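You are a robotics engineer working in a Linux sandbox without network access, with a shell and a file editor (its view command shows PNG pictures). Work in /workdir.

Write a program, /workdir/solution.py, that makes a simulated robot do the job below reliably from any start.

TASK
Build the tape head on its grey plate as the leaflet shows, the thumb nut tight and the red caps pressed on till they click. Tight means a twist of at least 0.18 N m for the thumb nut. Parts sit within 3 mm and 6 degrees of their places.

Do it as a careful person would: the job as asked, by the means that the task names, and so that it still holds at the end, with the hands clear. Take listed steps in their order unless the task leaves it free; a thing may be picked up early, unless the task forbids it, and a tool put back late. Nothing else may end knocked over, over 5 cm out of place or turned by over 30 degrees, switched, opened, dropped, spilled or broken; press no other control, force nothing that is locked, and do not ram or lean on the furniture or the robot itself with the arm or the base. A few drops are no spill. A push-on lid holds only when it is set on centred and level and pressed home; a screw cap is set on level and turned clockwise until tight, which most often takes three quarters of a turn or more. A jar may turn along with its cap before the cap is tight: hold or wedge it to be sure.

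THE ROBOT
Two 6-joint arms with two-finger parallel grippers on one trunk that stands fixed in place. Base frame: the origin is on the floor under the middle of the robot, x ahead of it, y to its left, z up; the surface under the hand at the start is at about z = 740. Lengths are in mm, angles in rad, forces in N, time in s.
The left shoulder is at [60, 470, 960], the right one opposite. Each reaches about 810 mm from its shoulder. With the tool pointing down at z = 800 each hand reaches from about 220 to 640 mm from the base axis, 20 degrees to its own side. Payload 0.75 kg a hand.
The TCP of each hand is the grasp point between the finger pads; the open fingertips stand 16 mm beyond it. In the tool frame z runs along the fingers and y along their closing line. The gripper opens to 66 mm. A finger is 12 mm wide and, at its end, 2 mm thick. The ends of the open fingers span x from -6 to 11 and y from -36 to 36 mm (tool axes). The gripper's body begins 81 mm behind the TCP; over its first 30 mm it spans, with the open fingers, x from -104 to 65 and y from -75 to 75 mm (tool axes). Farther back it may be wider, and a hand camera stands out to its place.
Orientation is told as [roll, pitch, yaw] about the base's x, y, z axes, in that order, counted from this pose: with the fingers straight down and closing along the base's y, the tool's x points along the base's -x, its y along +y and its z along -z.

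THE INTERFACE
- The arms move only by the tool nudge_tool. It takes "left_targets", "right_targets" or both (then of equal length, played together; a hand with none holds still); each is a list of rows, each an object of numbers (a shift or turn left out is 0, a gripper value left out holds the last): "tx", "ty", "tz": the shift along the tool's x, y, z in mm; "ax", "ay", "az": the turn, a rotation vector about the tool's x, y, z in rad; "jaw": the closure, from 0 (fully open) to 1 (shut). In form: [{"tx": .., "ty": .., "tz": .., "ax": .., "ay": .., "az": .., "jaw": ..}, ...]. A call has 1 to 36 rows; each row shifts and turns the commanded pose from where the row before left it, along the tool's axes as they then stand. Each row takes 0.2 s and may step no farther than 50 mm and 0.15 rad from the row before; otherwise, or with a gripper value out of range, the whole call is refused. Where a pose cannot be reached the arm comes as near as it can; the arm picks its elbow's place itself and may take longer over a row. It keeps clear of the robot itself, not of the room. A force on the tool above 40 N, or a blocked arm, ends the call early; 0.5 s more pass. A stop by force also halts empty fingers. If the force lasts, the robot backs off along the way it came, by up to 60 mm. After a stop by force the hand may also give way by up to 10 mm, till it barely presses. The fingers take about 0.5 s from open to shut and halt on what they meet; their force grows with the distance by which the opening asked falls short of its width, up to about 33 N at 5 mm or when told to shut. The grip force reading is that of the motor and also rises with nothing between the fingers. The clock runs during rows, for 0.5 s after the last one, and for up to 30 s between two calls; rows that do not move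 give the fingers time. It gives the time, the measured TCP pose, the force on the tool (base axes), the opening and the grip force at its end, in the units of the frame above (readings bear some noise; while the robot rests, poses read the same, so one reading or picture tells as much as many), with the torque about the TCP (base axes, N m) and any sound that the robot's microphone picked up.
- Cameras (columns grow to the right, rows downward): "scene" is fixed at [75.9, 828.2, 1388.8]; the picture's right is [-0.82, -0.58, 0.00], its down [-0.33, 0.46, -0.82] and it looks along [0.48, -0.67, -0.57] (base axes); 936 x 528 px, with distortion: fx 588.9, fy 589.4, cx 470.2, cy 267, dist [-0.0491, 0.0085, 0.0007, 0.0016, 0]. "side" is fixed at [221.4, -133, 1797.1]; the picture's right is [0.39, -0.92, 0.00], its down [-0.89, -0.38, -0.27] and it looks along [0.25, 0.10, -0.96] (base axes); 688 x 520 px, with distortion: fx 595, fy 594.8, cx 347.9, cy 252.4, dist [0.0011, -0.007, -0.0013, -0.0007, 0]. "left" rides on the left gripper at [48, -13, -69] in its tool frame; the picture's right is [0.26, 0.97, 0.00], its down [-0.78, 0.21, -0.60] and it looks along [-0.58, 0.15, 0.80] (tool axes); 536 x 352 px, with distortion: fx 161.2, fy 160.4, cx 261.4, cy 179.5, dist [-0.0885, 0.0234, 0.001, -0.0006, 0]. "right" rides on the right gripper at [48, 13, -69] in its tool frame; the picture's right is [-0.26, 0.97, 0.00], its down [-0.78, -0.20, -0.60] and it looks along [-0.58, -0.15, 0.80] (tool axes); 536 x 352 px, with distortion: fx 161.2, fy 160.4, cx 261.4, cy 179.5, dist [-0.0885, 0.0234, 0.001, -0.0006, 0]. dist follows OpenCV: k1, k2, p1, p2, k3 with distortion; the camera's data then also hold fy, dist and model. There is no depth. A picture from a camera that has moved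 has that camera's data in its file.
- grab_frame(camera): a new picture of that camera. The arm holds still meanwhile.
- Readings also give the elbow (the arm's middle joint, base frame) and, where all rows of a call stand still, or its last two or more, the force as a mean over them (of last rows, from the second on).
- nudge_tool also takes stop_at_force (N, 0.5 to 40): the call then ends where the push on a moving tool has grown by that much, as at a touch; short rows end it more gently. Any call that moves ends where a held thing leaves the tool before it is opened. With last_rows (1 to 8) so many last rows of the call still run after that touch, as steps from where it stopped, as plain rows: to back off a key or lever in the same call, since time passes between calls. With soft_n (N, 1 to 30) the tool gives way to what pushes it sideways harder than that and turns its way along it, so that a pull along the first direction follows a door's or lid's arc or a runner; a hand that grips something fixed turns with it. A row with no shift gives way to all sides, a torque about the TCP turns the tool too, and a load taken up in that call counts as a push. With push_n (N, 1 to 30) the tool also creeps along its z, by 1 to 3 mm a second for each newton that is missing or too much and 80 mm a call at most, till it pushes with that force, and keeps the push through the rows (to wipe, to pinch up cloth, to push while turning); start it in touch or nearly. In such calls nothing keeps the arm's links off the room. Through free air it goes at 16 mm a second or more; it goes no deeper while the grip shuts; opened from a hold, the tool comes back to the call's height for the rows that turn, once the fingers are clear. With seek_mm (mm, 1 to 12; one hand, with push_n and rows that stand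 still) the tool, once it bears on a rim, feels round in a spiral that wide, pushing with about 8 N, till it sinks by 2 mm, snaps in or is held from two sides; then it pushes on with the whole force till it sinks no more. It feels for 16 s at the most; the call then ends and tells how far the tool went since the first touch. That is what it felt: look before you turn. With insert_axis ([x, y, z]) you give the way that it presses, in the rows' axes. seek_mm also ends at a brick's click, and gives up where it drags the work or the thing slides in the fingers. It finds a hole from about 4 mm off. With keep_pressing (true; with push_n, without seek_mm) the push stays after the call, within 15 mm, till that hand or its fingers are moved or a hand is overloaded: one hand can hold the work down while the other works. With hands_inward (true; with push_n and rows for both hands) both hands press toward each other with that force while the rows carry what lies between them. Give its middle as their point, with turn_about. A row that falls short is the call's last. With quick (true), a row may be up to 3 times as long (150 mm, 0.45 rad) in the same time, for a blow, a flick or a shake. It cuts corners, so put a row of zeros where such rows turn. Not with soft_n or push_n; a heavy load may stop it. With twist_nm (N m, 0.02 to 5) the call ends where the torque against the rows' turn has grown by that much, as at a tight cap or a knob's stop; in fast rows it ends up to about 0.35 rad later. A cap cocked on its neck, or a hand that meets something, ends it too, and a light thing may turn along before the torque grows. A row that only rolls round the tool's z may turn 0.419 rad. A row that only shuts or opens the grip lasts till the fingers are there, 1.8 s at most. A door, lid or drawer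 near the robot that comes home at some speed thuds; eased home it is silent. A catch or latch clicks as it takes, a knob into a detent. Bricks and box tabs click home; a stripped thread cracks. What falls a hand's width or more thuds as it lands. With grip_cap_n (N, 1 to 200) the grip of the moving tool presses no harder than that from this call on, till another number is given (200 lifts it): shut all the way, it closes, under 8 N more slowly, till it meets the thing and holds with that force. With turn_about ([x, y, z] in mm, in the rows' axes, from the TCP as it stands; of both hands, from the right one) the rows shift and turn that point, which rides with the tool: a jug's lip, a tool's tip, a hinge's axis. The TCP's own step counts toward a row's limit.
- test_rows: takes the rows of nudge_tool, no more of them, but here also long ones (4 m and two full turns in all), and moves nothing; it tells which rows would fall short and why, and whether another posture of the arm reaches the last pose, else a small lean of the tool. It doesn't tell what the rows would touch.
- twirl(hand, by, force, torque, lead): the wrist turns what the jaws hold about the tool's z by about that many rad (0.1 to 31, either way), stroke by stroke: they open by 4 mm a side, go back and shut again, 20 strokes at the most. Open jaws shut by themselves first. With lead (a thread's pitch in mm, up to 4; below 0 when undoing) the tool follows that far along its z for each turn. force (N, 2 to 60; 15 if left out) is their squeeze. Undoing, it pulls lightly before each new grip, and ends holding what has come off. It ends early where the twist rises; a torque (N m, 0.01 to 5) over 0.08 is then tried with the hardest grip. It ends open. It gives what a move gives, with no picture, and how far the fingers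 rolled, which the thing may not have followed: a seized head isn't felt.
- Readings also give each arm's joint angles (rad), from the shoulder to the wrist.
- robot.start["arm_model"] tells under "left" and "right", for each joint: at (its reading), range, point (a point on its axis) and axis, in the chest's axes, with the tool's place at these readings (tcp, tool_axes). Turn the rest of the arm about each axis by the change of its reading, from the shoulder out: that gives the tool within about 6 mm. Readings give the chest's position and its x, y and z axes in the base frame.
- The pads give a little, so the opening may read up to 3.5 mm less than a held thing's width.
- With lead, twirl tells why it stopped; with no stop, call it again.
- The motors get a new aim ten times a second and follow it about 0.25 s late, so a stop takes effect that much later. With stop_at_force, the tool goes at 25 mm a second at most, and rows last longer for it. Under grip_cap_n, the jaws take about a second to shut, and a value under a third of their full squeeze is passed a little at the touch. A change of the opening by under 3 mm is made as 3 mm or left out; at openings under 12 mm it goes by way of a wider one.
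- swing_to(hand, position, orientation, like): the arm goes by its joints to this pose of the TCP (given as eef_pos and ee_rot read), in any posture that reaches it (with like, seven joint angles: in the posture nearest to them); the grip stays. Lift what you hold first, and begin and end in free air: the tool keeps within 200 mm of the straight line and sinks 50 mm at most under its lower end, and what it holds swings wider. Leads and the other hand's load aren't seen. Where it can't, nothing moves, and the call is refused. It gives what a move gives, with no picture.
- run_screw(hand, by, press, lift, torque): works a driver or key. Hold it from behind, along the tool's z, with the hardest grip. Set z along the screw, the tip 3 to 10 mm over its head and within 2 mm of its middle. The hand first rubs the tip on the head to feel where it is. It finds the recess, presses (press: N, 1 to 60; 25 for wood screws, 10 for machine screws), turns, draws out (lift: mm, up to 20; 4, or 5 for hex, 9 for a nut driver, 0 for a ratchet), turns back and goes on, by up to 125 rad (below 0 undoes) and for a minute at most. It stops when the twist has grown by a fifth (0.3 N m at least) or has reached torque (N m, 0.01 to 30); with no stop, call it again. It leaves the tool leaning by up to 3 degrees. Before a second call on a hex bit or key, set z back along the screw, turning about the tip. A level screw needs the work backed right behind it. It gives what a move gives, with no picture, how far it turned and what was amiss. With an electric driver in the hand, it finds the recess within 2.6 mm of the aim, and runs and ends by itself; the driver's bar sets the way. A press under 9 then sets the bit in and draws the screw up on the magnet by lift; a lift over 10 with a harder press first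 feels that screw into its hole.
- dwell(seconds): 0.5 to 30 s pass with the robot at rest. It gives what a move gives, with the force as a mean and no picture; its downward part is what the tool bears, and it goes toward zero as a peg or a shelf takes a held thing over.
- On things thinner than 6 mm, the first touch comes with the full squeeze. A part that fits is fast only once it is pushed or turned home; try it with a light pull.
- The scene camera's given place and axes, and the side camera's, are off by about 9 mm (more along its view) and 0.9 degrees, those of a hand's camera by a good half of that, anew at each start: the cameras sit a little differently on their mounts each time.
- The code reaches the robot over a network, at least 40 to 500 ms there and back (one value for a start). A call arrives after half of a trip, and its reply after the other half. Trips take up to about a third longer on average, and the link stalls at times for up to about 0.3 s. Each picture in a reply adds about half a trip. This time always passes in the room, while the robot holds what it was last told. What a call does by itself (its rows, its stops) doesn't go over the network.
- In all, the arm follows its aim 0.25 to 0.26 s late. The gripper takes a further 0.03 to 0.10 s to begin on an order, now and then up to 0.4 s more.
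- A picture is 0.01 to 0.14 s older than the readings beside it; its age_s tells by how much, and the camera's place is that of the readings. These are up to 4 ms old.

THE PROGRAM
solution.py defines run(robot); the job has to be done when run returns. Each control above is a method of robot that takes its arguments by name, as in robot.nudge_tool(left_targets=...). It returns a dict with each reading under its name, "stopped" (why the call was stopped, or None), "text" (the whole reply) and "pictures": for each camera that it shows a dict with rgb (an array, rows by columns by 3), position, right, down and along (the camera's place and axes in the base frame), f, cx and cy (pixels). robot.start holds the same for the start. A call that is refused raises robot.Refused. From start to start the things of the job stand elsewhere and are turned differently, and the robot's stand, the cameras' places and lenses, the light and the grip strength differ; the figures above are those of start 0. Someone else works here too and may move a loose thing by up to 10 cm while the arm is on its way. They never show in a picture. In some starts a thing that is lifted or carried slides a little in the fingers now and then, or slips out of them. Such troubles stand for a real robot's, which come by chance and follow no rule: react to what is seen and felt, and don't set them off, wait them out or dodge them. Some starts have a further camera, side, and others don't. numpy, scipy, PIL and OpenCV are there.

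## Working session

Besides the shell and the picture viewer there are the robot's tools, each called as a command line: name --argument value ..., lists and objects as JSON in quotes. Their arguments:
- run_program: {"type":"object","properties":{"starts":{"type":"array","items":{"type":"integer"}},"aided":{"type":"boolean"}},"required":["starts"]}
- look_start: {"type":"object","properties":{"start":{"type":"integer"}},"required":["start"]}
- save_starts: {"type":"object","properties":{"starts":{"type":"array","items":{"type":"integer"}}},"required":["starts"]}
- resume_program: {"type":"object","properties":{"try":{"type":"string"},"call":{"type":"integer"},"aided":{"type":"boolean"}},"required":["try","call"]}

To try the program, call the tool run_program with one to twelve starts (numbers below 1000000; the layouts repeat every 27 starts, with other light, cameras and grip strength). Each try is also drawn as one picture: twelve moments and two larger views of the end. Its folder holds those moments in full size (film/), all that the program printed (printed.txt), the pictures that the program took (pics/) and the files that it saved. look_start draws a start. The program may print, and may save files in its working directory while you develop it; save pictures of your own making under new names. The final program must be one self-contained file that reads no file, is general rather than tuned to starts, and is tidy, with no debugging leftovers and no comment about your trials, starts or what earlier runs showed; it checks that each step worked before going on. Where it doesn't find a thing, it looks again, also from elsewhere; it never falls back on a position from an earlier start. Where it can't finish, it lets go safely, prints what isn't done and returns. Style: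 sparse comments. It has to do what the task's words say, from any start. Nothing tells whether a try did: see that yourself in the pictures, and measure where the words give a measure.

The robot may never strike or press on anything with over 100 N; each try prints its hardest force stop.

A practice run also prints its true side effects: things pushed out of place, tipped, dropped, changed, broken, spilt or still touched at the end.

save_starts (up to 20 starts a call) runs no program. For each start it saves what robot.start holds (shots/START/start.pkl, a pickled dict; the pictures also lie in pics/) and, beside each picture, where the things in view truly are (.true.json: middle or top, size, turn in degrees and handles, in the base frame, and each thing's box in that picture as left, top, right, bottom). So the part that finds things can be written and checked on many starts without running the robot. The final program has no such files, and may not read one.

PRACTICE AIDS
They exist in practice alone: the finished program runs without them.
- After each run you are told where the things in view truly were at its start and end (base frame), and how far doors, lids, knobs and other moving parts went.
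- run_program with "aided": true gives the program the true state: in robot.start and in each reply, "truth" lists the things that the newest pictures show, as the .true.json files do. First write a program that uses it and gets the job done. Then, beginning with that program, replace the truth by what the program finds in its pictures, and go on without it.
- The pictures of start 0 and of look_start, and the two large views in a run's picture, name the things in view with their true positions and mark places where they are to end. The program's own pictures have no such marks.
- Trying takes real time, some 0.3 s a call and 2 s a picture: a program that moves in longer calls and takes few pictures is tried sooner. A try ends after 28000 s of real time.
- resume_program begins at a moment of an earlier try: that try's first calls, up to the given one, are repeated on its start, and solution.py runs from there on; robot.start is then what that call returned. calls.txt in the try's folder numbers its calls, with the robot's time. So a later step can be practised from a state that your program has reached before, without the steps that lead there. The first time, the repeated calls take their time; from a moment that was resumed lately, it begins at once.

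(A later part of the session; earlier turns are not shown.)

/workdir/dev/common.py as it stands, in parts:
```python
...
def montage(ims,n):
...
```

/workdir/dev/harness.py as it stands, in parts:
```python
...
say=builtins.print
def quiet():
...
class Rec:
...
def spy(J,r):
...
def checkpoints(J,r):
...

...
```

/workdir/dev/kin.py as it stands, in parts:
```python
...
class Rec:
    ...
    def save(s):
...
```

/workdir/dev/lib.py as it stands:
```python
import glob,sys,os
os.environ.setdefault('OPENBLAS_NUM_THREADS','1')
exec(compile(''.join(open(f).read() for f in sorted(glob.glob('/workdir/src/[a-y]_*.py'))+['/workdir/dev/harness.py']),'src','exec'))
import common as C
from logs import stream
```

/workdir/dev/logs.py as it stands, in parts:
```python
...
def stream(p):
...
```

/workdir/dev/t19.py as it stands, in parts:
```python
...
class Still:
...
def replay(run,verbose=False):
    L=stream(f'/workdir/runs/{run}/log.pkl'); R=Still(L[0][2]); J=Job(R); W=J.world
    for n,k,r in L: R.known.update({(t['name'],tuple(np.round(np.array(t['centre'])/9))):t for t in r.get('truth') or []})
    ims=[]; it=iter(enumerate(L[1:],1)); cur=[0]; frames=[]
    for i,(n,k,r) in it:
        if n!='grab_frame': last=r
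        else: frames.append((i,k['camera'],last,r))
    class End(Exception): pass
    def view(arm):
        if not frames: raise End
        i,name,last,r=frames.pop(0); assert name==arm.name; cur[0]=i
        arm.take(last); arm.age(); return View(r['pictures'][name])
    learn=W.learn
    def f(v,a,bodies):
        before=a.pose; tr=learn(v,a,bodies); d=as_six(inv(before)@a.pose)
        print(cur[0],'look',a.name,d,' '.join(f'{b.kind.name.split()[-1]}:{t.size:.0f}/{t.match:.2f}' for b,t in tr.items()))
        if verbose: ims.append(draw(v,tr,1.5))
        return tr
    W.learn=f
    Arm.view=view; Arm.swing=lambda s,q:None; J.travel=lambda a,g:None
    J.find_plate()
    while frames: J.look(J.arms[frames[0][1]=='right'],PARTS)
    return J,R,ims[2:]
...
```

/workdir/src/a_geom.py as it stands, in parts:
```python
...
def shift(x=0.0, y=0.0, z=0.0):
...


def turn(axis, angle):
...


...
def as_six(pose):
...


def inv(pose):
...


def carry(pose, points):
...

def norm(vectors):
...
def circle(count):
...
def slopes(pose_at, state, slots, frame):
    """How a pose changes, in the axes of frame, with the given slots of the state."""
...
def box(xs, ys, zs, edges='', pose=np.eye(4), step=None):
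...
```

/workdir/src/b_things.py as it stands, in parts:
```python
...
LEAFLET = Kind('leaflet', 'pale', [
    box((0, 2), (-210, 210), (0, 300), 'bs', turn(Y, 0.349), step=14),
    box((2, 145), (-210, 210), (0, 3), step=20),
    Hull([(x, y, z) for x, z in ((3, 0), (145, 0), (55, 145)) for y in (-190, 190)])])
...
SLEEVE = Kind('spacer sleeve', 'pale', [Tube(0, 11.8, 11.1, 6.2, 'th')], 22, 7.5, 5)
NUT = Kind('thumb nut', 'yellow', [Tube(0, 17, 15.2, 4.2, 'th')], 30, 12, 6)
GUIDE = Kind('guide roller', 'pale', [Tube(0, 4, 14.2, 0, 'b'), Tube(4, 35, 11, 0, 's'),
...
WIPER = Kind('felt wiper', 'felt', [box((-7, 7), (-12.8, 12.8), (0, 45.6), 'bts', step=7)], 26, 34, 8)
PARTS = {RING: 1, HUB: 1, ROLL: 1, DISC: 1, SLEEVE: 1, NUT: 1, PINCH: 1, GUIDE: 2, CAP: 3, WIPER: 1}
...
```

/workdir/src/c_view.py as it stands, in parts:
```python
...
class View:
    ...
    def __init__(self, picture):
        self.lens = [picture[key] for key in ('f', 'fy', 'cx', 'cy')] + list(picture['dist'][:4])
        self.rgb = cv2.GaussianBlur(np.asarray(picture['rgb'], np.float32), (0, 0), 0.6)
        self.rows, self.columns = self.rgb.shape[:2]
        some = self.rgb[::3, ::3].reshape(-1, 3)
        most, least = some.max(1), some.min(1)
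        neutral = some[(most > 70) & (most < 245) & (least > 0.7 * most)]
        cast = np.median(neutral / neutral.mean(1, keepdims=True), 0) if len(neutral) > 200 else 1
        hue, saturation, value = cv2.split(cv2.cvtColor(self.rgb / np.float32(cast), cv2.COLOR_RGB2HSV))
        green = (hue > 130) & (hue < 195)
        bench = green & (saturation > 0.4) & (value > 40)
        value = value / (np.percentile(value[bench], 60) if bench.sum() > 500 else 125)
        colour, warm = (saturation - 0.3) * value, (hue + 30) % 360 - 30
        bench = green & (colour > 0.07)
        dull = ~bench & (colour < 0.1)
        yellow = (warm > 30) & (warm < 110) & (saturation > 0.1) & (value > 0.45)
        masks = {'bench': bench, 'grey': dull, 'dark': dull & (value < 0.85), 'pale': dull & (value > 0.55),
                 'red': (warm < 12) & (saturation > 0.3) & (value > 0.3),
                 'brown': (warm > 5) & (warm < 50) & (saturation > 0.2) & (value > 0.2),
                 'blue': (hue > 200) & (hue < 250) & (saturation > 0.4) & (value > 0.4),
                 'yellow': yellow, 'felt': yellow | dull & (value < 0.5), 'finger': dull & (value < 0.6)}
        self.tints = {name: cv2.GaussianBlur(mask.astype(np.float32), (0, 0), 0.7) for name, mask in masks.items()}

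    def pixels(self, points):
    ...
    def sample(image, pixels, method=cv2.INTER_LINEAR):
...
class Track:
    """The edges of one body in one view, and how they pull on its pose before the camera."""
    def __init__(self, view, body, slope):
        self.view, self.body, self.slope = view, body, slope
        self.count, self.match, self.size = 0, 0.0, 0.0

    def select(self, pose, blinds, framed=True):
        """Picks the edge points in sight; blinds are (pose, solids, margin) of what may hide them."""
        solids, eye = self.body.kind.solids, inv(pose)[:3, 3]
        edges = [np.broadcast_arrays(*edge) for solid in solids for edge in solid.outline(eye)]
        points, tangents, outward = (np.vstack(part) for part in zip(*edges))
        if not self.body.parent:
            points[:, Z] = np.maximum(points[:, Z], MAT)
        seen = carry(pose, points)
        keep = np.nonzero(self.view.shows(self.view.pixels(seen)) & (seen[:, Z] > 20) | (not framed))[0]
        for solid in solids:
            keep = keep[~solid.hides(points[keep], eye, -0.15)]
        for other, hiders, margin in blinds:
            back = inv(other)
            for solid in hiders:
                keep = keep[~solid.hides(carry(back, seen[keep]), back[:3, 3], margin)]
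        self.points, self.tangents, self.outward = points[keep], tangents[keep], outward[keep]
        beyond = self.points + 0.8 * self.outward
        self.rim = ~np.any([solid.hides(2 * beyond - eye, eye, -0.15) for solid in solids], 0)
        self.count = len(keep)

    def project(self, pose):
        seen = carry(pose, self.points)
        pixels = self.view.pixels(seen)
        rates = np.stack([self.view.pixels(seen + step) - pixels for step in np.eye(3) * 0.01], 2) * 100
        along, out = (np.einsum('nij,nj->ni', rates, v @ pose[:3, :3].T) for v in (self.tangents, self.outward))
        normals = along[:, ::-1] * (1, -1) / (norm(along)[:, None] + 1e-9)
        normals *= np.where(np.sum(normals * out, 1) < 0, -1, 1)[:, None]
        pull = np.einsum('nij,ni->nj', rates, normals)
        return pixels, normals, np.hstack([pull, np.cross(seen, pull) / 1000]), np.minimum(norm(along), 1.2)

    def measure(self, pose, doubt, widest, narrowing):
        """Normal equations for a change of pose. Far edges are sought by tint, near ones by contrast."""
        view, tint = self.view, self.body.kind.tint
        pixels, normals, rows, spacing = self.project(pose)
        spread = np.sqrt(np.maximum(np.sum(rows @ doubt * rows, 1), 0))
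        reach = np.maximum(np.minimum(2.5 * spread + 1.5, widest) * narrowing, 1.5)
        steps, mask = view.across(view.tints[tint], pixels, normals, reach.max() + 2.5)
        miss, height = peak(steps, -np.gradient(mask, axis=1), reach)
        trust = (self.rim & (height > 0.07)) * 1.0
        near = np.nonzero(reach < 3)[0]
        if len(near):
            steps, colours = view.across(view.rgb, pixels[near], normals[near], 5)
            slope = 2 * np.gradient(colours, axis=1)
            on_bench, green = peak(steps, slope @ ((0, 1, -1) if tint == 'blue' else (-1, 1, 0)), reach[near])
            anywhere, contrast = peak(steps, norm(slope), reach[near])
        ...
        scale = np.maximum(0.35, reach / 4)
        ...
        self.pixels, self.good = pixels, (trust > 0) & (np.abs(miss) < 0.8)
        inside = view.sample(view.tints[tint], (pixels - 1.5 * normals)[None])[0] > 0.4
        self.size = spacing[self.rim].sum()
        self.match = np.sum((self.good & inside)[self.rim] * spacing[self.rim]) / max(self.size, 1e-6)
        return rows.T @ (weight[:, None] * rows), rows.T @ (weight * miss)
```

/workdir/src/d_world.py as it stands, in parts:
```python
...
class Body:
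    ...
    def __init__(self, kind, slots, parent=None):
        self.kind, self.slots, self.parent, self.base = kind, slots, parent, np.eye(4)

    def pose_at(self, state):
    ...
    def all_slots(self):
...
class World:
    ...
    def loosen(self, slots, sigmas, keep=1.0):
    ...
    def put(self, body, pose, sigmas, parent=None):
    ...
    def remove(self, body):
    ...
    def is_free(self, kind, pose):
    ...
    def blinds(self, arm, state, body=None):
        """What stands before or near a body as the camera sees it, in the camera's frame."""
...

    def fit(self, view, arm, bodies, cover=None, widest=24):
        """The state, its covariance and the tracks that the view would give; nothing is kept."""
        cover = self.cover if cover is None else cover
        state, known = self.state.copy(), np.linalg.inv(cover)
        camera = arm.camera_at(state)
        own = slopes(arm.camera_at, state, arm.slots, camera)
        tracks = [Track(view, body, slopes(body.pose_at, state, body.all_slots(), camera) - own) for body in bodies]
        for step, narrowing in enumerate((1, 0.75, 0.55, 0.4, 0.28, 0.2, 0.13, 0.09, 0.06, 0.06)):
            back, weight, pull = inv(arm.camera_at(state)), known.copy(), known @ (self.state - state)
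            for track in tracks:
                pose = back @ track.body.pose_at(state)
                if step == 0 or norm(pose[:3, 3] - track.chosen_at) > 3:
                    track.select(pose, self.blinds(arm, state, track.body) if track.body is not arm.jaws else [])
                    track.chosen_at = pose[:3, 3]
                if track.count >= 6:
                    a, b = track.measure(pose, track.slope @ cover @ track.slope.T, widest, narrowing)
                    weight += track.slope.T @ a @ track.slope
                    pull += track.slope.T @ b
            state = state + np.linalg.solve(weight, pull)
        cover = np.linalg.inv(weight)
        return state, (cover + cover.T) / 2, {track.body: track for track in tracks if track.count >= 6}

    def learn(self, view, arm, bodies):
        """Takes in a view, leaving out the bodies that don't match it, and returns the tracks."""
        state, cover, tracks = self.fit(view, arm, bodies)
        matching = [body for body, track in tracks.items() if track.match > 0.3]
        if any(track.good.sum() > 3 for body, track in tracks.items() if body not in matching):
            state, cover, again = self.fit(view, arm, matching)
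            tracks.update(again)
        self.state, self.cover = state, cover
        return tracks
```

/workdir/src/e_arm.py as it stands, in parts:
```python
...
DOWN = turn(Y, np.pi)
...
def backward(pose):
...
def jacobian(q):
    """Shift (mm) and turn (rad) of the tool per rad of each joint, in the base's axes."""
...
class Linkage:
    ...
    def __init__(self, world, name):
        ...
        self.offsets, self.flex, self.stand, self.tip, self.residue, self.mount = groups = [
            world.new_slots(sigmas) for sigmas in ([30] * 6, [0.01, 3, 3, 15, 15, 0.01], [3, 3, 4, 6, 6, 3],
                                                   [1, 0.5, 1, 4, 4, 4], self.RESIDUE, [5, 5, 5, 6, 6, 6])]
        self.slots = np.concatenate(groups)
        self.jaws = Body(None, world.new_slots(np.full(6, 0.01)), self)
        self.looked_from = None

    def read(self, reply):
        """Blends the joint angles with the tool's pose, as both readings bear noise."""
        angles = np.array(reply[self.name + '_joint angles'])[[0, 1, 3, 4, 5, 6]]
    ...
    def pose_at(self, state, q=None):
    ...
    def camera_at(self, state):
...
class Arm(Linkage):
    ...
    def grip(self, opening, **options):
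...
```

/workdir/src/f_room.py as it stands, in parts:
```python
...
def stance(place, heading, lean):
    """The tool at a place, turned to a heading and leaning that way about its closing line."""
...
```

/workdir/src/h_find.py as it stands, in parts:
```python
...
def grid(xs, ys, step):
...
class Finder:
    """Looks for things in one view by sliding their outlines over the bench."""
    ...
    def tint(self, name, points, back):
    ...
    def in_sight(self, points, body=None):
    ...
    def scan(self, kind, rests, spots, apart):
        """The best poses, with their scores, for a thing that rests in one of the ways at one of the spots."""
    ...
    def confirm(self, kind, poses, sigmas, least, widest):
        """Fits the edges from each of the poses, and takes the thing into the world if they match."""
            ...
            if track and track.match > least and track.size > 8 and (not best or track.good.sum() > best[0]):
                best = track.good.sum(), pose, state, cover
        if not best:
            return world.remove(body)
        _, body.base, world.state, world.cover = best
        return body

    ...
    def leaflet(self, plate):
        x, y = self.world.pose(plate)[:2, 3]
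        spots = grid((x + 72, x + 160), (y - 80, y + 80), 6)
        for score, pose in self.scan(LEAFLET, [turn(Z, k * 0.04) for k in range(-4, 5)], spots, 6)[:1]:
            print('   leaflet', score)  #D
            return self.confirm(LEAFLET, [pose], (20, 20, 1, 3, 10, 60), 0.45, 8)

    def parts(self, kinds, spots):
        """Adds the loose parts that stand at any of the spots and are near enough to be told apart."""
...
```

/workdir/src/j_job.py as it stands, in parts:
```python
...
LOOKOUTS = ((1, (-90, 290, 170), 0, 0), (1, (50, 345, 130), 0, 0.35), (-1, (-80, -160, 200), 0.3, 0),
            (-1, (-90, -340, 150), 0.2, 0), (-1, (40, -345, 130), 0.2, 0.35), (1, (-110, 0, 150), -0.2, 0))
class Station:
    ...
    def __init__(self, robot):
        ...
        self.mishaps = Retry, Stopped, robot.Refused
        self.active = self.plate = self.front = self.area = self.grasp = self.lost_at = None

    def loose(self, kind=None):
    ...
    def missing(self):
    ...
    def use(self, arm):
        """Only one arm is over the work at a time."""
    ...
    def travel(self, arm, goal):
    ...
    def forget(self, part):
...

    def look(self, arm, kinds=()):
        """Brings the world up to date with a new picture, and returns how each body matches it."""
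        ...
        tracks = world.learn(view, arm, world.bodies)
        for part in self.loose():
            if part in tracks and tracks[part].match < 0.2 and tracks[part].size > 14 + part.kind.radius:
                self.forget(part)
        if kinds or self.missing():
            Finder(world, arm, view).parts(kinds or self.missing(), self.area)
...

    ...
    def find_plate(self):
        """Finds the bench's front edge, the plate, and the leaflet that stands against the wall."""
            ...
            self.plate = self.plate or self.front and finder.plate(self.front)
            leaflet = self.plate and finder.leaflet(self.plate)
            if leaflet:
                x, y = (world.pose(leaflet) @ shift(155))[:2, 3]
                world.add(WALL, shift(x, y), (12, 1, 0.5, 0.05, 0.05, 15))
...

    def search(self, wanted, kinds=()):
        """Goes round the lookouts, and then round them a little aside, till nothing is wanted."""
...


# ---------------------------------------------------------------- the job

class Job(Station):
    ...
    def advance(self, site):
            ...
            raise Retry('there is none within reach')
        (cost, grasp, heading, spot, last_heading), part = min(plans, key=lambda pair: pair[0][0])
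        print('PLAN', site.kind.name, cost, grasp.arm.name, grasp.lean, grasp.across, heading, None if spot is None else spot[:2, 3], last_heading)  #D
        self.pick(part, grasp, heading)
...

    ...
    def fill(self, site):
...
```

```bash
cd /workdir; python3 - <<'E'
p='src/e_arm.py'; s=open(p).read()
s=s.replace("([30] * 6, [0.01, 3, 3, 15, 15, 0.01],","([35, 35, 35, 70, 45, 50], [0.01, 3, 3, 10, 10, 0.01],")
s=s.replace("""        self.slots = np.concatenate(groups)
""","""        self.slots = np.concatenate(groups)
        # The joints' offsets turn the tool by degrees but shift it by millimetres only.
        rates = jacobian(backward(inv(self.shoulder) @ shift(350, 300 * self.side, 150) @ DOWN))[:3] / 1000
        block = np.ix_(self.offsets, self.offsets)
        world.cover[block] = np.linalg.inv(np.linalg.inv(world.cover[block]) + rates.T @ rates / 7 ** 2)
""")
open(p,'w').write(s)

p='src/d_world.py'; s=open(p).read()
a=s.index("    def fit(self")
s=s[:a]+'''    def fit(self, view, arm, bodies, cover=None, widest=24):
        """The state, its covariance and the tracks that the view would give; nothing is kept."""
        cover = self.cover if cover is None else cover
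        state, known = self.state.copy(), np.linalg.inv(cover)
        for _ in range(3):
            camera = arm.camera_at(state)
            own = slopes(arm.camera_at, state, arm.slots, camera)
            tracks = [Track(view, body, slopes(body.pose_at, state, body.all_slots(), camera) - own) for body in bodies]
            for narrowing in (1, 0.75, 0.55, 0.4, 0.28, 0.2, 0.13, 0.09, 0.06, 0.06):
                back, weight, pull = inv(arm.camera_at(state)), known.copy(), known @ (self.state - state)
                for track in tracks:
                    pose = back @ track.body.pose_at(state)
                    if norm(pose[:3, 3] - track.chosen_at) > 3:
                        track.select(pose, self.blinds(arm, state, track.body) if track.body is not arm.jaws else [])
                    if track.count >= 6:
                        a, b = track.measure(pose, track.slope @ cover @ track.slope.T, widest, narrowing)
                        weight += track.slope.T @ a @ track.slope
                        pull += track.slope.T @ b
                state = state + np.linalg.solve(weight, pull)
            if norm(as_six(back @ camera)[3:]) < 10:
                break
        cover = np.linalg.inv(weight)
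        return state, (cover + cover.T) / 2, {track.body: track for track in tracks if track.count >= 6}

    def accept(self, state, cover):
        """Large corrections are not quite linear, and so leave some doubt behind."""
        self.state, self.cover = state, cover + np.diag(0.08 * (state - self.state)) ** 2

    def learn(self, view, arm, bodies):
        """Takes in a view, leaving out the bodies that don't match it, and returns the tracks."""
        state, cover, tracks = self.fit(view, arm, bodies)
        matching = [body for body, track in tracks.items() if track.match > 0.3]
        if any(track.good.sum() > 3 for body, track in tracks.items() if body not in matching):
            state, cover, again = self.fit(view, arm, matching)
            tracks.update(again)
        self.accept(state, cover)
        return tracks
'''
s=s.replace("        self.kind, self.slots, self.parent, self.base = kind, slots, parent, np.eye(4)\n","        self.kind, self.slots, self.parent, self.base, self.belief = kind, slots, parent, np.eye(4), 0.0\n")
open(p,'w').write(s)

p='src/c_view.py'; s=open(p).read()
s=s.replace("self.count, self.match, self.size = 0, 0.0, 0.0","self.count, self.match, self.size, self.vacant, self.chosen_at = 0, 0.0, 0.0, 0.0, np.inf")
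s=s.replace("        self.count = len(keep)\n","        self.count, self.chosen_at = len(keep), pose[:3, 3]\n")
old=s[s.index("        inside = view.sample(view.tints[tint]"):s.index("        return rows.T @ (weight[:, None]")]
new='''        inside, empty = (view.sample(view.tints[name], (pixels - 1.5 * normals)[None])[0] > 0.4 for name in (tint, 'bench'))
        self.size = max(spacing[self.rim].sum(), 1e-6)
        self.match, self.vacant = (np.sum(flags * self.rim * spacing) / self.size for flags in (self.good & inside, empty))
'''
s=s.replace(old,new)
open(p,'w').write(s)

p='src/b_things.py'; s=open(p).read()
s=s.replace("""    box((2, 145), (-210, 210), (0, 3), step=20),""","""    box((2, 145), (-210, 210), (0, 3), 'b', step=20),""")
open(p,'w').write(s)

p='src/h_find.py'; s=open(p).read()
s=s.replace("""        _, body.base, world.state, world.cover = best
""","""        _, body.belief, pose, state, cover = best
        world.put(body, pose, sigmas)
        world.accept(state, cover)
""").replace("best = track.good.sum(), pose, state, cover","best = track.good.sum(), track.verdict(), pose, state, cover")
s=s.replace("spots = grid((x + 72, x + 160), (y - 80, y + 80), 6)","spots = grid((x + 72, x + 160), (y, y + 1), 3)")
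s=s.replace("""            return self.confirm(LEAFLET, [pose], (20, 20, 1, 3, 10, 60), 0.45, 8)
""","""            leaflet = self.confirm(LEAFLET, [pose], (10, 0.1, 1, 3, 10, 40), 0.3, 6)
            if leaflet:
                self.world.loosen(leaflet.slots, (2, 25, 0, 0, 0, 10))
            return leaflet
""").replace("[turn(Z, k * 0.04) for k in range(-4, 5)]","[turn(Z, k * 0.03) for k in range(-5, 6)]")
open(p,'w').write(s)

p='src/c_view.py'; s=open(p).read()
s=s.replace("    def project(self, pose):",'''    def verdict(self):
        """How much this view speaks for the body being there, from -1 to 1."""
        return (2 * self.match - 1) * min(1, self.size / (12 + self.body.kind.radius))

    def project(self, pose):''')
open(p,'w').write(s)

p='src/j_job.py'; s=open(p).read()
old=s[s.index("        for part in self.loose():\n            if part in tracks"):s.index("        if kinds or self.missing():")]
new='''        for part, track in tracks.items():
            part.belief = min(part.belief + track.verdict(), 2)
            if part in self.loose() and (part.belief < 0 or track.vacant > 0.7 and track.size > 10):
                self.forget(part)
'''
s=s.replace(old,new)
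open(p,'w').write(s)
E
cd dev; cat > t24.py <<'E'
from lib import *
ims=[]
for s in [0, 2, 5, 11, 12, 20, 22, 24, 26, 33, 41, 48]:
    row=[]
    for name in ('thumb nut','spacer sleeve'):
        c=[]
        for i in sorted(glob.glob(f'/workdir/runs/015_start{s}/pics/*.png')): pass
        for n,k,r in stream(f'/workdir/runs/015_start{s}/log.pkl'):
            if n!='grab_frame': continue
            for t in r.get('truth') or []:
                if t['name']==name and 'box' in t or t['name']==name:
                    p=r['pictures'][k['camera']]; u=C.project(p,t['centre']); 
                    if 30<u[0]<506 and 30<u[1]<322: c.append((norm(np.array(t['centre'])-p['position']),p,u))
        c.sort(key=lambda e:e[0])
        for d,p,u in (c*4)[:4]:
            x,y=u.astype(int); row.append(cv2.resize(p['rgb'][y-28:y+28,x-28:x+28][::-1,::-1],(140,140),interpolation=cv2.INTER_CUBIC))
        while len(row)%4 or not row: row.append(np.zeros((140,140,3),np.uint8))
    ims+=row+[np.zeros((140,140,3),np.uint8)]*(8-len(row))
C.save('a',C.montage(ims,8))
E
python3 t24.py; (python3 t19.py '[0,2,5,11,12,20]' > /tmp/a.txt 2>&1 &  python3 t19.py '[22,24,26,33,41,48]' > /tmp/b.txt 2>&1; wait); cat /tmp/a.txt /tmp/b.txt
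```

```text
0 REPORT [540.89  79.64] off [5.89 1.64] yaw -0.00 front -178 err 2.3 L [[105.0, 0.0, -1.0, -0.0]] W [[249.0, 7.0, -0.0, 0.0]]  []
2 REPORT [534.84  78.02] off [-0.16  0.02] yaw 0.01 front -175 err 3.6 L [[103.0, 0.0, -0.0, 0.01]] W [[247.0, 0.0, -0.0, 0.01]]  []
5 REPORT [433.83  68.48] off [-1.17 -9.52] yaw -0.01 front -176 err 6.7 L [[98.0, 15.0, -1.0, 0.03]] W [[253.0, 15.0, 0.0, 0.0]]  []
11 REPORT [540.28  80.59] off [5.28 2.59] yaw 0.00 front -179 err 2.5 L [[101.0, 1.0, -1.0, 0.03]] W [[246.0, 9.0, -0.0, 0.0]] MISS felt wiper[494.0, -320.0] FALSE thumb nut[ 510.07 -322.  ] ['felt wiper']
12 REPORT [435.31  76.5 ] off [ 0.31 -1.5 ] yaw -0.00 front -177 err 1.7 L [[95.0, 25.0, 0.0, -0.03]] W [[248.0, -2.0, 0.0, 0.0]]  []
20 REPORT [487.16 130.93] off [2.16 2.93] yaw -0.00 front -181 err 2.2 L [[100.0, 1.0, -0.0, -0.02]] W [[248.0, 13.0, -0.0, -0.0]] FALSE spacer sleeve[378.61  28.2 ] []
22 REPORT [483.55  75.61] off [-1.45 -2.39] yaw -0.00 front -181 err 1.4 L [[97.0, 11.0, -0.0, -0.05]] W [[247.0, 8.0, -0.0, -0.0]]  []
24 REPORT [484.98 176.94] off [-0.02 -1.06] yaw -0.00 front -176 err 1.9 L [[97.0, 8.0, -0.0, -0.01]] W [[248.0, -2.0, -0.0, -0.0]] FALSE thumb nut[365.95 348.74] []
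26 REPORT [486.84 126.81] off [ 1.84 -1.19] yaw -0.00 front -175 err 3.0 L [[103.0, -27.0, -2.0, -0.0]] W [[249.0, 9.0, -0.0, -0.0]]  []
33 REPORT [437.84  81.03] off [2.84 3.03] yaw 0.01 front -180 err 3.4 L [[85.0, 1.0, 0.0, 0.01]] W [[247.0, 13.0, 0.0, 0.01]]  []
41 REPORT [437.96  78.92] off [2.96 0.92] yaw -0.00 front -177 err 2.5 L [[104.0, -0.0, 0.0, -0.0]] W [[250.0, 11.0, -0.0, -0.0]]  []
48 REPORT [434.09  89.33] off [-0.91 11.33] yaw 0.03 front -176 err 15.1 L [[89.0, -19.0, -0.0, 0.01]] W [[244.0, -12.0, -0.0, 0.01]] FALSE thumb nut[ 633.8  -325.28] FALSE spacer sleeve[ 261.78 -361.28] []
```

View /workdir/v/a.png

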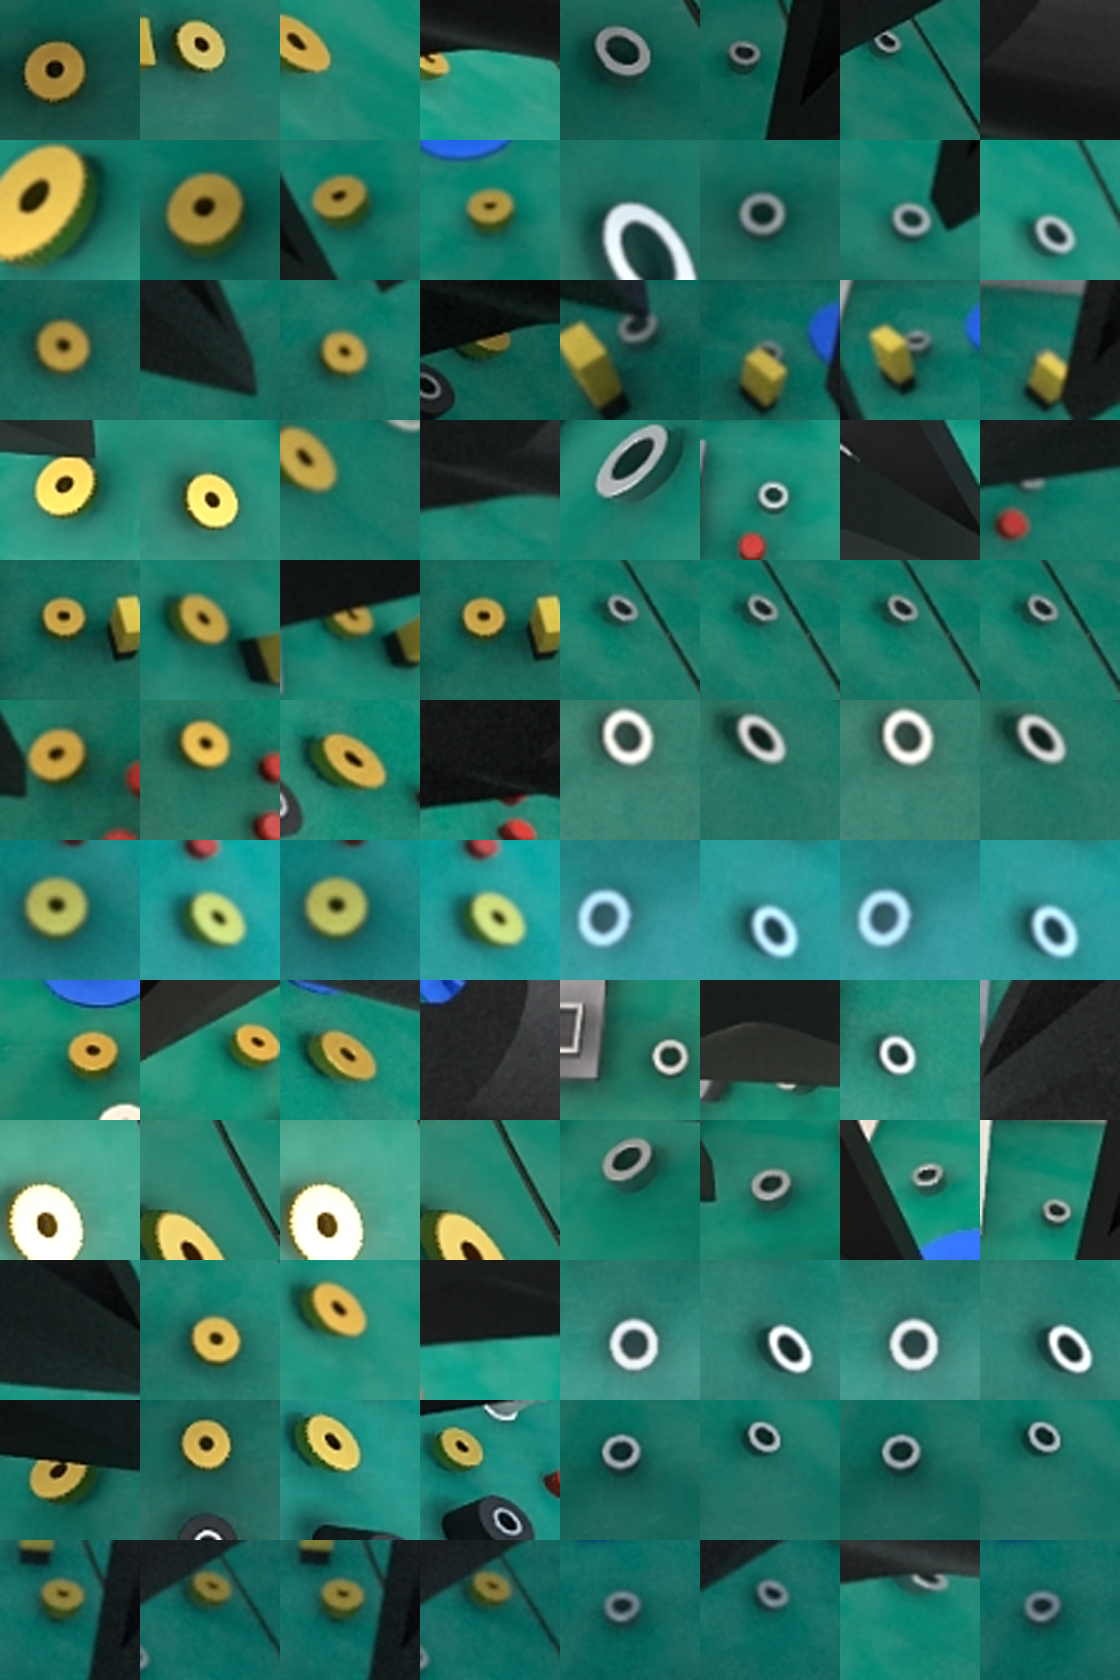

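```bash
cd /workdir; python3 - <<'E'
p='src/c_view.py'; s=open(p).read()
s=s.replace("'yellow': yellow, 'felt'","'brass': yellow | (self.rgb[..., :2].min(2) > 240), 'felt'")
open(p,'w').write(s)
p='src/b_things.py'; s=open(p).read()
s=s.replace("'thumb nut', 'yellow'","'thumb nut', 'brass'")
open(p,'w').write(s)
p='src/h_find.py'; s=open(p).read()
a=s.index("    def parts(self")
s=s[:a]+'''    def has_hole(self, kind, pose):
        """Whether the top is darker in its middle than around it."""
        top = np.vstack([circle(6) * 1.5, circle(12) * (kind.radius + kind.solids[0].bore) / 2]) + (0, 0, kind.height)
        light = self.view.sample(self.view.rgb, self.view.pixels(carry(self.back @ pose, top))[None])[0, :, :2].sum(1)
        return light[:6].min() < 0.8 * np.percentile(light[6:], 20)

    def parts(self, kinds, spots):
        """Adds the loose parts that stand at any of the spots. Tall ones go first, as they hide the others."""
        distance = norm(spots - inv(self.back)[:3, 3])
        for kind in sorted(kinds, key=lambda kind: -kind.height):
            rests = [turn(Z, k * np.pi / 10) for k in range(10 if kind is WIPER else 1)]
            for score, pose in self.scan(kind, rests, spots[distance < min(600, 38 * kind.radius)], 2.8):
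                if score > 0.5 and self.in_sight(carry(pose, kind.mark[None])).all() and self.world.is_free(kind, pose):
                    print('   score %.2f' % score, end='')  #D
                    part = self.confirm(kind, [pose], (20, 20, 0.02, 0.05, 0.05, 200 if kind is WIPER else 0.05), 0.55, 5)
                    if part and kind in (NUT, SLEEVE) and not self.has_hole(kind, self.world.pose(part)):
                        print('   no hole')  #D
                        self.world.remove(part)
'''
open(p,'w').write(s)
E
cd dev; python3 t19.py '[48]' '[0,1,2,3,4]' | cut -c1-200 | head -70; python3 t19.py '[12]' '[0,1,2,3]' | grep -v score | cut -c1-200 | head -70
```

```text
0 look left [-0.  0.  0. -0.  0.  0.] fingers:130/0.91
0 look right [-0. -0. -0.  0. -0. -0.] fingers:130/0.83
5 look left [0. 0. 0. 0. 0. 0.] 
   plate 0.78286994
   try plate [456.  80.   0.] 114 0.94 431
   try plate [456.  80.   0.] 123 0.84 254
   leaflet 0.40538436
   try leaflet [524.96  76.08   0.  ] 53 0.88 85
   score 0.79   try felt wiper [ 435.   -111.16    0.  ] 80 0.40 61
   score 0.85   try pinch roller [ 438.   -114.16    0.  ] 56 0.91 104
   score 0.89   try reel hub [369.   314.84   0.  ] 62 0.93 225
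   score 0.94   try red cap [318.   113.84   0.  ] 29 0.60 32
   score 0.93   try red cap [297.    65.84   0.  ] 29 0.82 34
   score 0.96   try brake ring [306.   170.84   0.  ] 69 0.94 114
7 look left [ 0.99  5.03 -0.46 -1.84  2.71 41.21] plate:52/0.67 leaflet:62/0.89 wall:7/0.57 hub:79/0.97 cap:32/0.77 ring:78/0.96
   score 0.84   try tape roll [561.   449.84   0.  ] 61 0.90 198
9 look left [-0.17  0.04  0.37  0.29  1.06  3.3 ] leaflet:46/0.81 wall:7/0.62 roll:104/0.86
12 look right [ -8.29   6.48  -2.89 -32.61   2.44  -1.05] plate:122/0.64 leaflet:53/0.85 wall:3/0.00 roller:39/0.76 hub:40/0.90 cap:27/0.84 cap:28/0.84 ring:64/0.91
   score 0.90   try guide roller [ 318.   -156.16    0.  ] 42 0.94 68
   score 0.90   try guide roller [ 369.   -288.16    0.  ] 40 0.91 84
   score 0.86   try thumb nut [ 534.   -324.16    0.  ] 8 0.78 45
   score 0.98   try red cap [297.   -81.16   0.  ] 30 0.71 38
   score 0.94   try spacer sleeve [ 468.   -240.16    0.  ] 12 1.00 46
14 look right [0.54 2.37 1.78 0.48 3.23 8.13] plate:36/0.61 leaflet:38/0.74 wall:6/0.74 roller:54/0.95 roller:44/0.92 cap:46/0.74 sleeve:15/0.96
   score 0.72   try felt wiper [ 597.   -318.16    0.  ] 38 0.56 62
   score 0.96   try thumb nut [ 528.   -327.16    0.  ] 12 0.67 46
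   score 0.85   try clamp disc [ 579.   -219.16    0.  ] 39 0.95 176
   score 0.66   try spacer sleeve [ 264.   -360.16    0.  ] 25 0.48 14
48 REPORT [433.77  89.22] off [-1.23 11.22] yaw 0.03 front -176 err 14.6 L [[90.0, -19.0, -0.0, 0.01]] W [[246.0, -12.0, -0.0, 0.02]]  []
0 look left [-0.  0.  0. -0. -0.  0.] fingers:130/0.80
0 look right [ 0.  0.  0. -0.  0.  0.] fingers:130/0.93
5 look left [0. 0. 0. 0. 0. 0.] 
   plate 0.7838039
   try plate [440.  90.   0.] 136 0.85 490
   try plate [440.  90.   0.] 129 0.84 255
   leaflet 0.51927257
   try leaflet [526.92  80.1    0.  ] 65 0.34 50
7 look left [-1.56 -0.07 -0.27 -4.51 -2.79 -2.65] plate:79/0.59 leaflet:67/0.00 wall:7/1.00 hub:80/0.94 ring:61/0.82
9 look left [ 0.88 -0.72  0.45  0.58  0.51 -0.39] plate:16/0.31 leaflet:46/0.30 wall:8/0.73 roll:102/0.87
12 look right [ 0.6  -1.29  1.24 -4.87  3.64 33.81] plate:115/0.78 leaflet:49/0.45 wall:4/0.17 wiper:39/0.83 roller:41/0.98 hub:27/0.97 nut:15/0.97 disc:9/0.96 cap:24/0.94
12 REPORT [435.24  76.48] off [ 0.24 -1.52] yaw -0.00 front -177 err 1.5 L [[95.0, 13.0, 0.0, -0.02]] W [[248.0, -2.0, 0.0, 0.0]]  []
```

View /workdir/v/a.png

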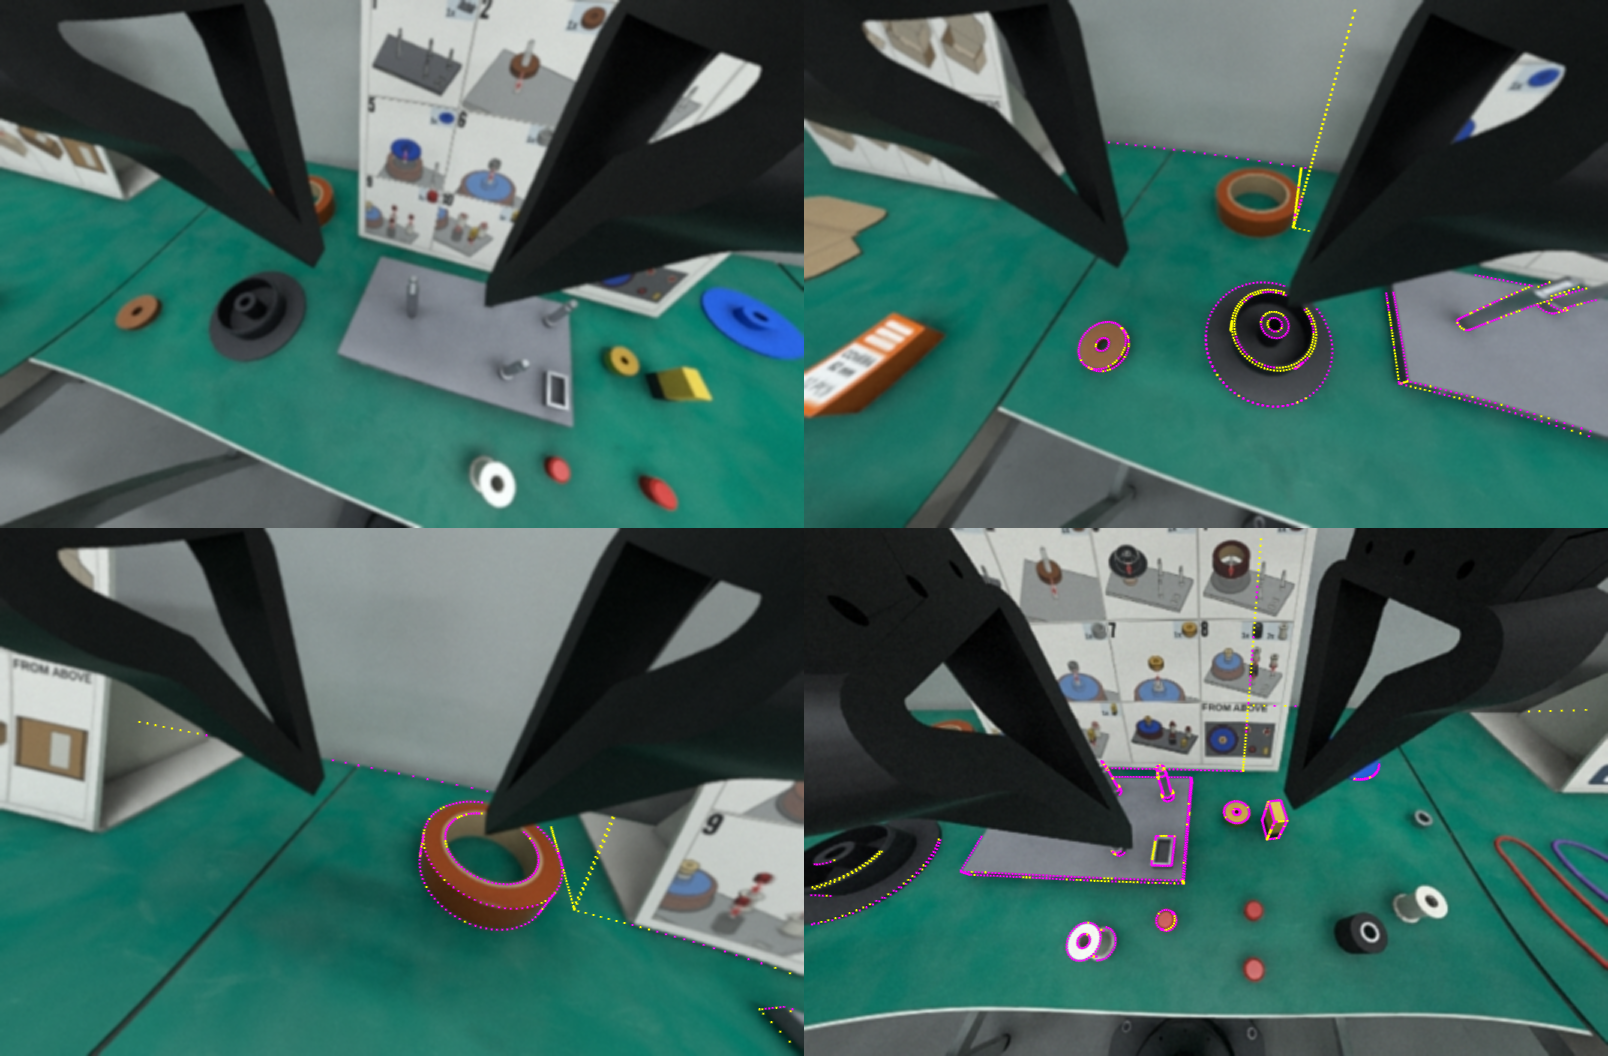

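```bash
cd /workdir; python3 - <<'E'
p='src/h_find.py'; s=open(p).read()
s=s.replace("spots = grid((x + 72, x + 160), (y, y + 1), 3)","spots = grid((x + 72, x + 160), (y - 60, y + 60), 5)")
a=s.index("            leaflet = self.confirm(LEAFLET"); b=s.index("    def has_hole")
s=s[:a]+'''            return self.confirm(LEAFLET, [pose], (10, 5, 1, 3, 10, 40), 0.35, 6)

    def align(self, leaflet):
        """Slides the leaflet along its foot to where paper, and no bench, is seen."""
        pose, along, offsets = self.world.pose(leaflet), np.arange(-330, 330, 3), np.arange(-90, 91, 3)
        foot = carry(pose, np.outer(along, (0, 1, 0)) + (7, 0, 4))
        paper = (self.tint('pale', foot, self.back) - self.tint('bench', foot, self.back)) * self.in_sight(foot, leaflet)
        scores = np.sign(210 - np.abs(along - offsets[:, None])) @ paper - np.abs(offsets) / 4
        if offsets[scores.argmax()]: print('   align', offsets[scores.argmax()])  #D
        if abs(offsets[scores.argmax()]) > 5:
            self.world.put(leaflet, pose @ shift(y=offsets[scores.argmax()]), (4, 5, 1, 3, 10, 20))

'''+s[b:]
open(p,'w').write(s)
p='src/j_job.py'; s=open(p).read()
s=s.replace("self.active = self.plate = self.front","self.active = self.plate = self.leaflet = self.front")
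s=s.replace("""    def look(self, arm, kinds=()):""","""    def look(self, arm, survey=False):""")
s=s.replace("""        if kinds or self.missing():
            Finder(world, arm, view).parts(kinds or self.missing(), self.area)
""","""        finder = Finder(world, arm, view)
        if survey:
            finder.align(self.leaflet)
        finder.parts(PARTS if survey else self.missing(), self.area)
""")
s=s.replace("""            leaflet = self.plate and finder.leaflet(self.plate)
            if leaflet:
                x, y = (world.pose(leaflet) @""","""            self.leaflet = self.plate and finder.leaflet(self.plate)
            if self.leaflet:
                x, y = (world.pose(self.leaflet) @""")
a=s.index("    def search(self"); b=s.index("# ---------------------------------------------------------------- the job")
s=s[:a]+'''    def search(self, wanted, least=0):
        """Goes round the lookouts, and then round them a little aside, till nothing is wanted."""
        middle, lookouts = self.world.pose(self.plate)[:3, 3], LOOKOUTS
        if not least and self.lost_at is not None:
            lookouts = sorted(LOOKOUTS, key=lambda lookout: norm((middle + lookout[1])[:2] + (50, 0) - self.lost_at))
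        rounds = itertools.product(((0, 0, 0), (45, 60, -20), (-30, -70, -30)), lookouts)
        for count, (aside, (side, place, heading, lean)) in enumerate(rounds):
            if count >= least and not wanted():
                return
            arm = self.arms[side < 0]
            self.use(arm)
            if arm.opening < 60:
                arm.grip(66)
            try:
                self.travel(arm, stance(middle + place + np.multiply(aside, (1, side, 1)), heading, lean))
            except Retry:
                continue
            self.look(arm, survey=True)


'''+s[b:]
s=s.replace("min(plans, key=lambda pair: pair[0][0])\n        print('PLAN'","min(plans, key=lambda pair: pair[0][0] - 4 * min(pair[1].belief, 1))\n        print('PLAN'")
open(p,'w').write(s)
p='dev/t19.py'; s=open(p).read()
s=s.replace("'right'],PARTS)","'right'],True)")
open(p,'w').write(s)
E
cat > src/z_run.py <<'E'


def run(robot):
    job = Job(robot)
    try:
        job.find_plate()
        job.search(job.missing, least=len(LOOKOUTS))
        for site in job.sites:
            job.fill(site)
    except job.mishaps as trouble:
        print('Stopped:', trouble)
    job.leave()
E
cat >> src/j_job.py <<'E'

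    def leave(self):
        """Lets go, takes the hands clear and tells what is not done."""
        for step in (self.recover, lambda: self.use(None)):
            try:
                if self.active and self.plate and (self.active.held or step != self.recover):
                    step()
            except self.mishaps as trouble:
                print('Could not clear the hand:', trouble)
        undone = [site.kind.name for site in self.sites if not site.part]
        print('Not done: ' + ', '.join(undone) if undone else 'The tape head is built.')
E
cat > dev/expF.py <<'E'
def run(robot):
    quiet(); r=Rec(robot); J=Job(r); W=J.world; spy(J,r); checkpoints(J,r)
    try:
        J.find_plate(); J.search(J.missing,least=len(LOOKOUTS))
        for s in J.sites: J.fill(s)
    except J.mishaps as t: say('Stopped',t)
    J.leave(); say([s.kind.name for s in J.sites if not s.part])
E
cd dev; (python3 t19.py '[0,2,5,11,12,20]' > /tmp/a.txt 2>&1 &  python3 t19.py '[22,24,26,33,41,48]' > /tmp/b.txt 2>&1; wait); cat /tmp/a.txt /tmp/b.txt
```

```text
0 REPORT [540.94  78.01] off [5.94 0.01] yaw -0.00 front -178 err 2.9 L [[105.0, 0.0, -1.0, -0.0]] W [[249.0, 17.0, -0.0, -0.0]]  []
2 REPORT [534.8   73.82] off [-0.2  -4.18] yaw 0.00 front -178 err 2.2 L [[102.0, 0.0, 1.0, 0.01]] W [[247.0, -1.0, -0.0, 0.0]]  []
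5 REPORT [433.69  70.9 ] off [-1.31 -7.1 ] yaw -0.01 front -176 err 5.5 L [[98.0, 14.0, -1.0, 0.03]] W [[254.0, 10.0, 0.0, 0.0]]  []
11 REPORT [539.73  76.09] off [ 4.73 -1.91] yaw -0.00 front -180 err 2.6 L [[102.0, 1.0, -0.0, 0.03]] W [[246.0, -4.0, -0.0, -0.0]]  []
12 REPORT [436.34  80.95] off [1.34 2.95] yaw 0.00 front -175 err 2.8 L [[93.0, -37.0, 0.0, -0.03]] W [[246.0, -40.0, -0.0, 0.0]]  []
20 REPORT [488.93 134.94] off [3.93 6.94] yaw 0.01 front -183 err 2.6 L [[102.0, 2.0, -0.0, -0.01]] W [[248.0, -23.0, -0.0, 0.0]]  []
22 REPORT [483.99  80.13] off [-1.01  2.13] yaw 0.00 front -178 err 1.9 L [[95.0, 11.0, 1.0, -0.05]] W [[247.0, 13.0, -0.0, 0.0]]  []
24 REPORT [485.29 173.94] off [ 0.29 -4.06] yaw -0.00 front -176 err 2.8 L [[96.0, 8.0, 0.0, -0.02]] W [[248.0, -46.0, -0.0, -0.0]]  []
26 REPORT [486.49 125.88] off [ 1.49 -2.12] yaw -0.00 front -177 err 3.4 L [[102.0, -30.0, -0.0, -0.01]] W [[249.0, -39.0, -0.0, -0.01]]  []
33 REPORT [441.37  85.21] off [6.37 7.21] yaw 0.02 front -180 err 7.1 L [[87.0, 3.0, -0.0, 0.02]] W [[247.0, 10.0, 0.0, 0.01]]  []
41 REPORT [438.06  78.6 ] off [3.06 0.6 ] yaw -0.00 front -180 err 2.4 L [[104.0, 0.0, 0.0, 0.0]] W [[250.0, 10.0, -0.0, -0.0]]  []
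48 REPORT [431.4  81. ] off [-3.6  3. ] yaw 0.01 front -173 err 5.9 L [[89.0, -19.0, 0.0, -0.0]] W [[246.0, -10.0, -0.0, 0.01]]  []
```

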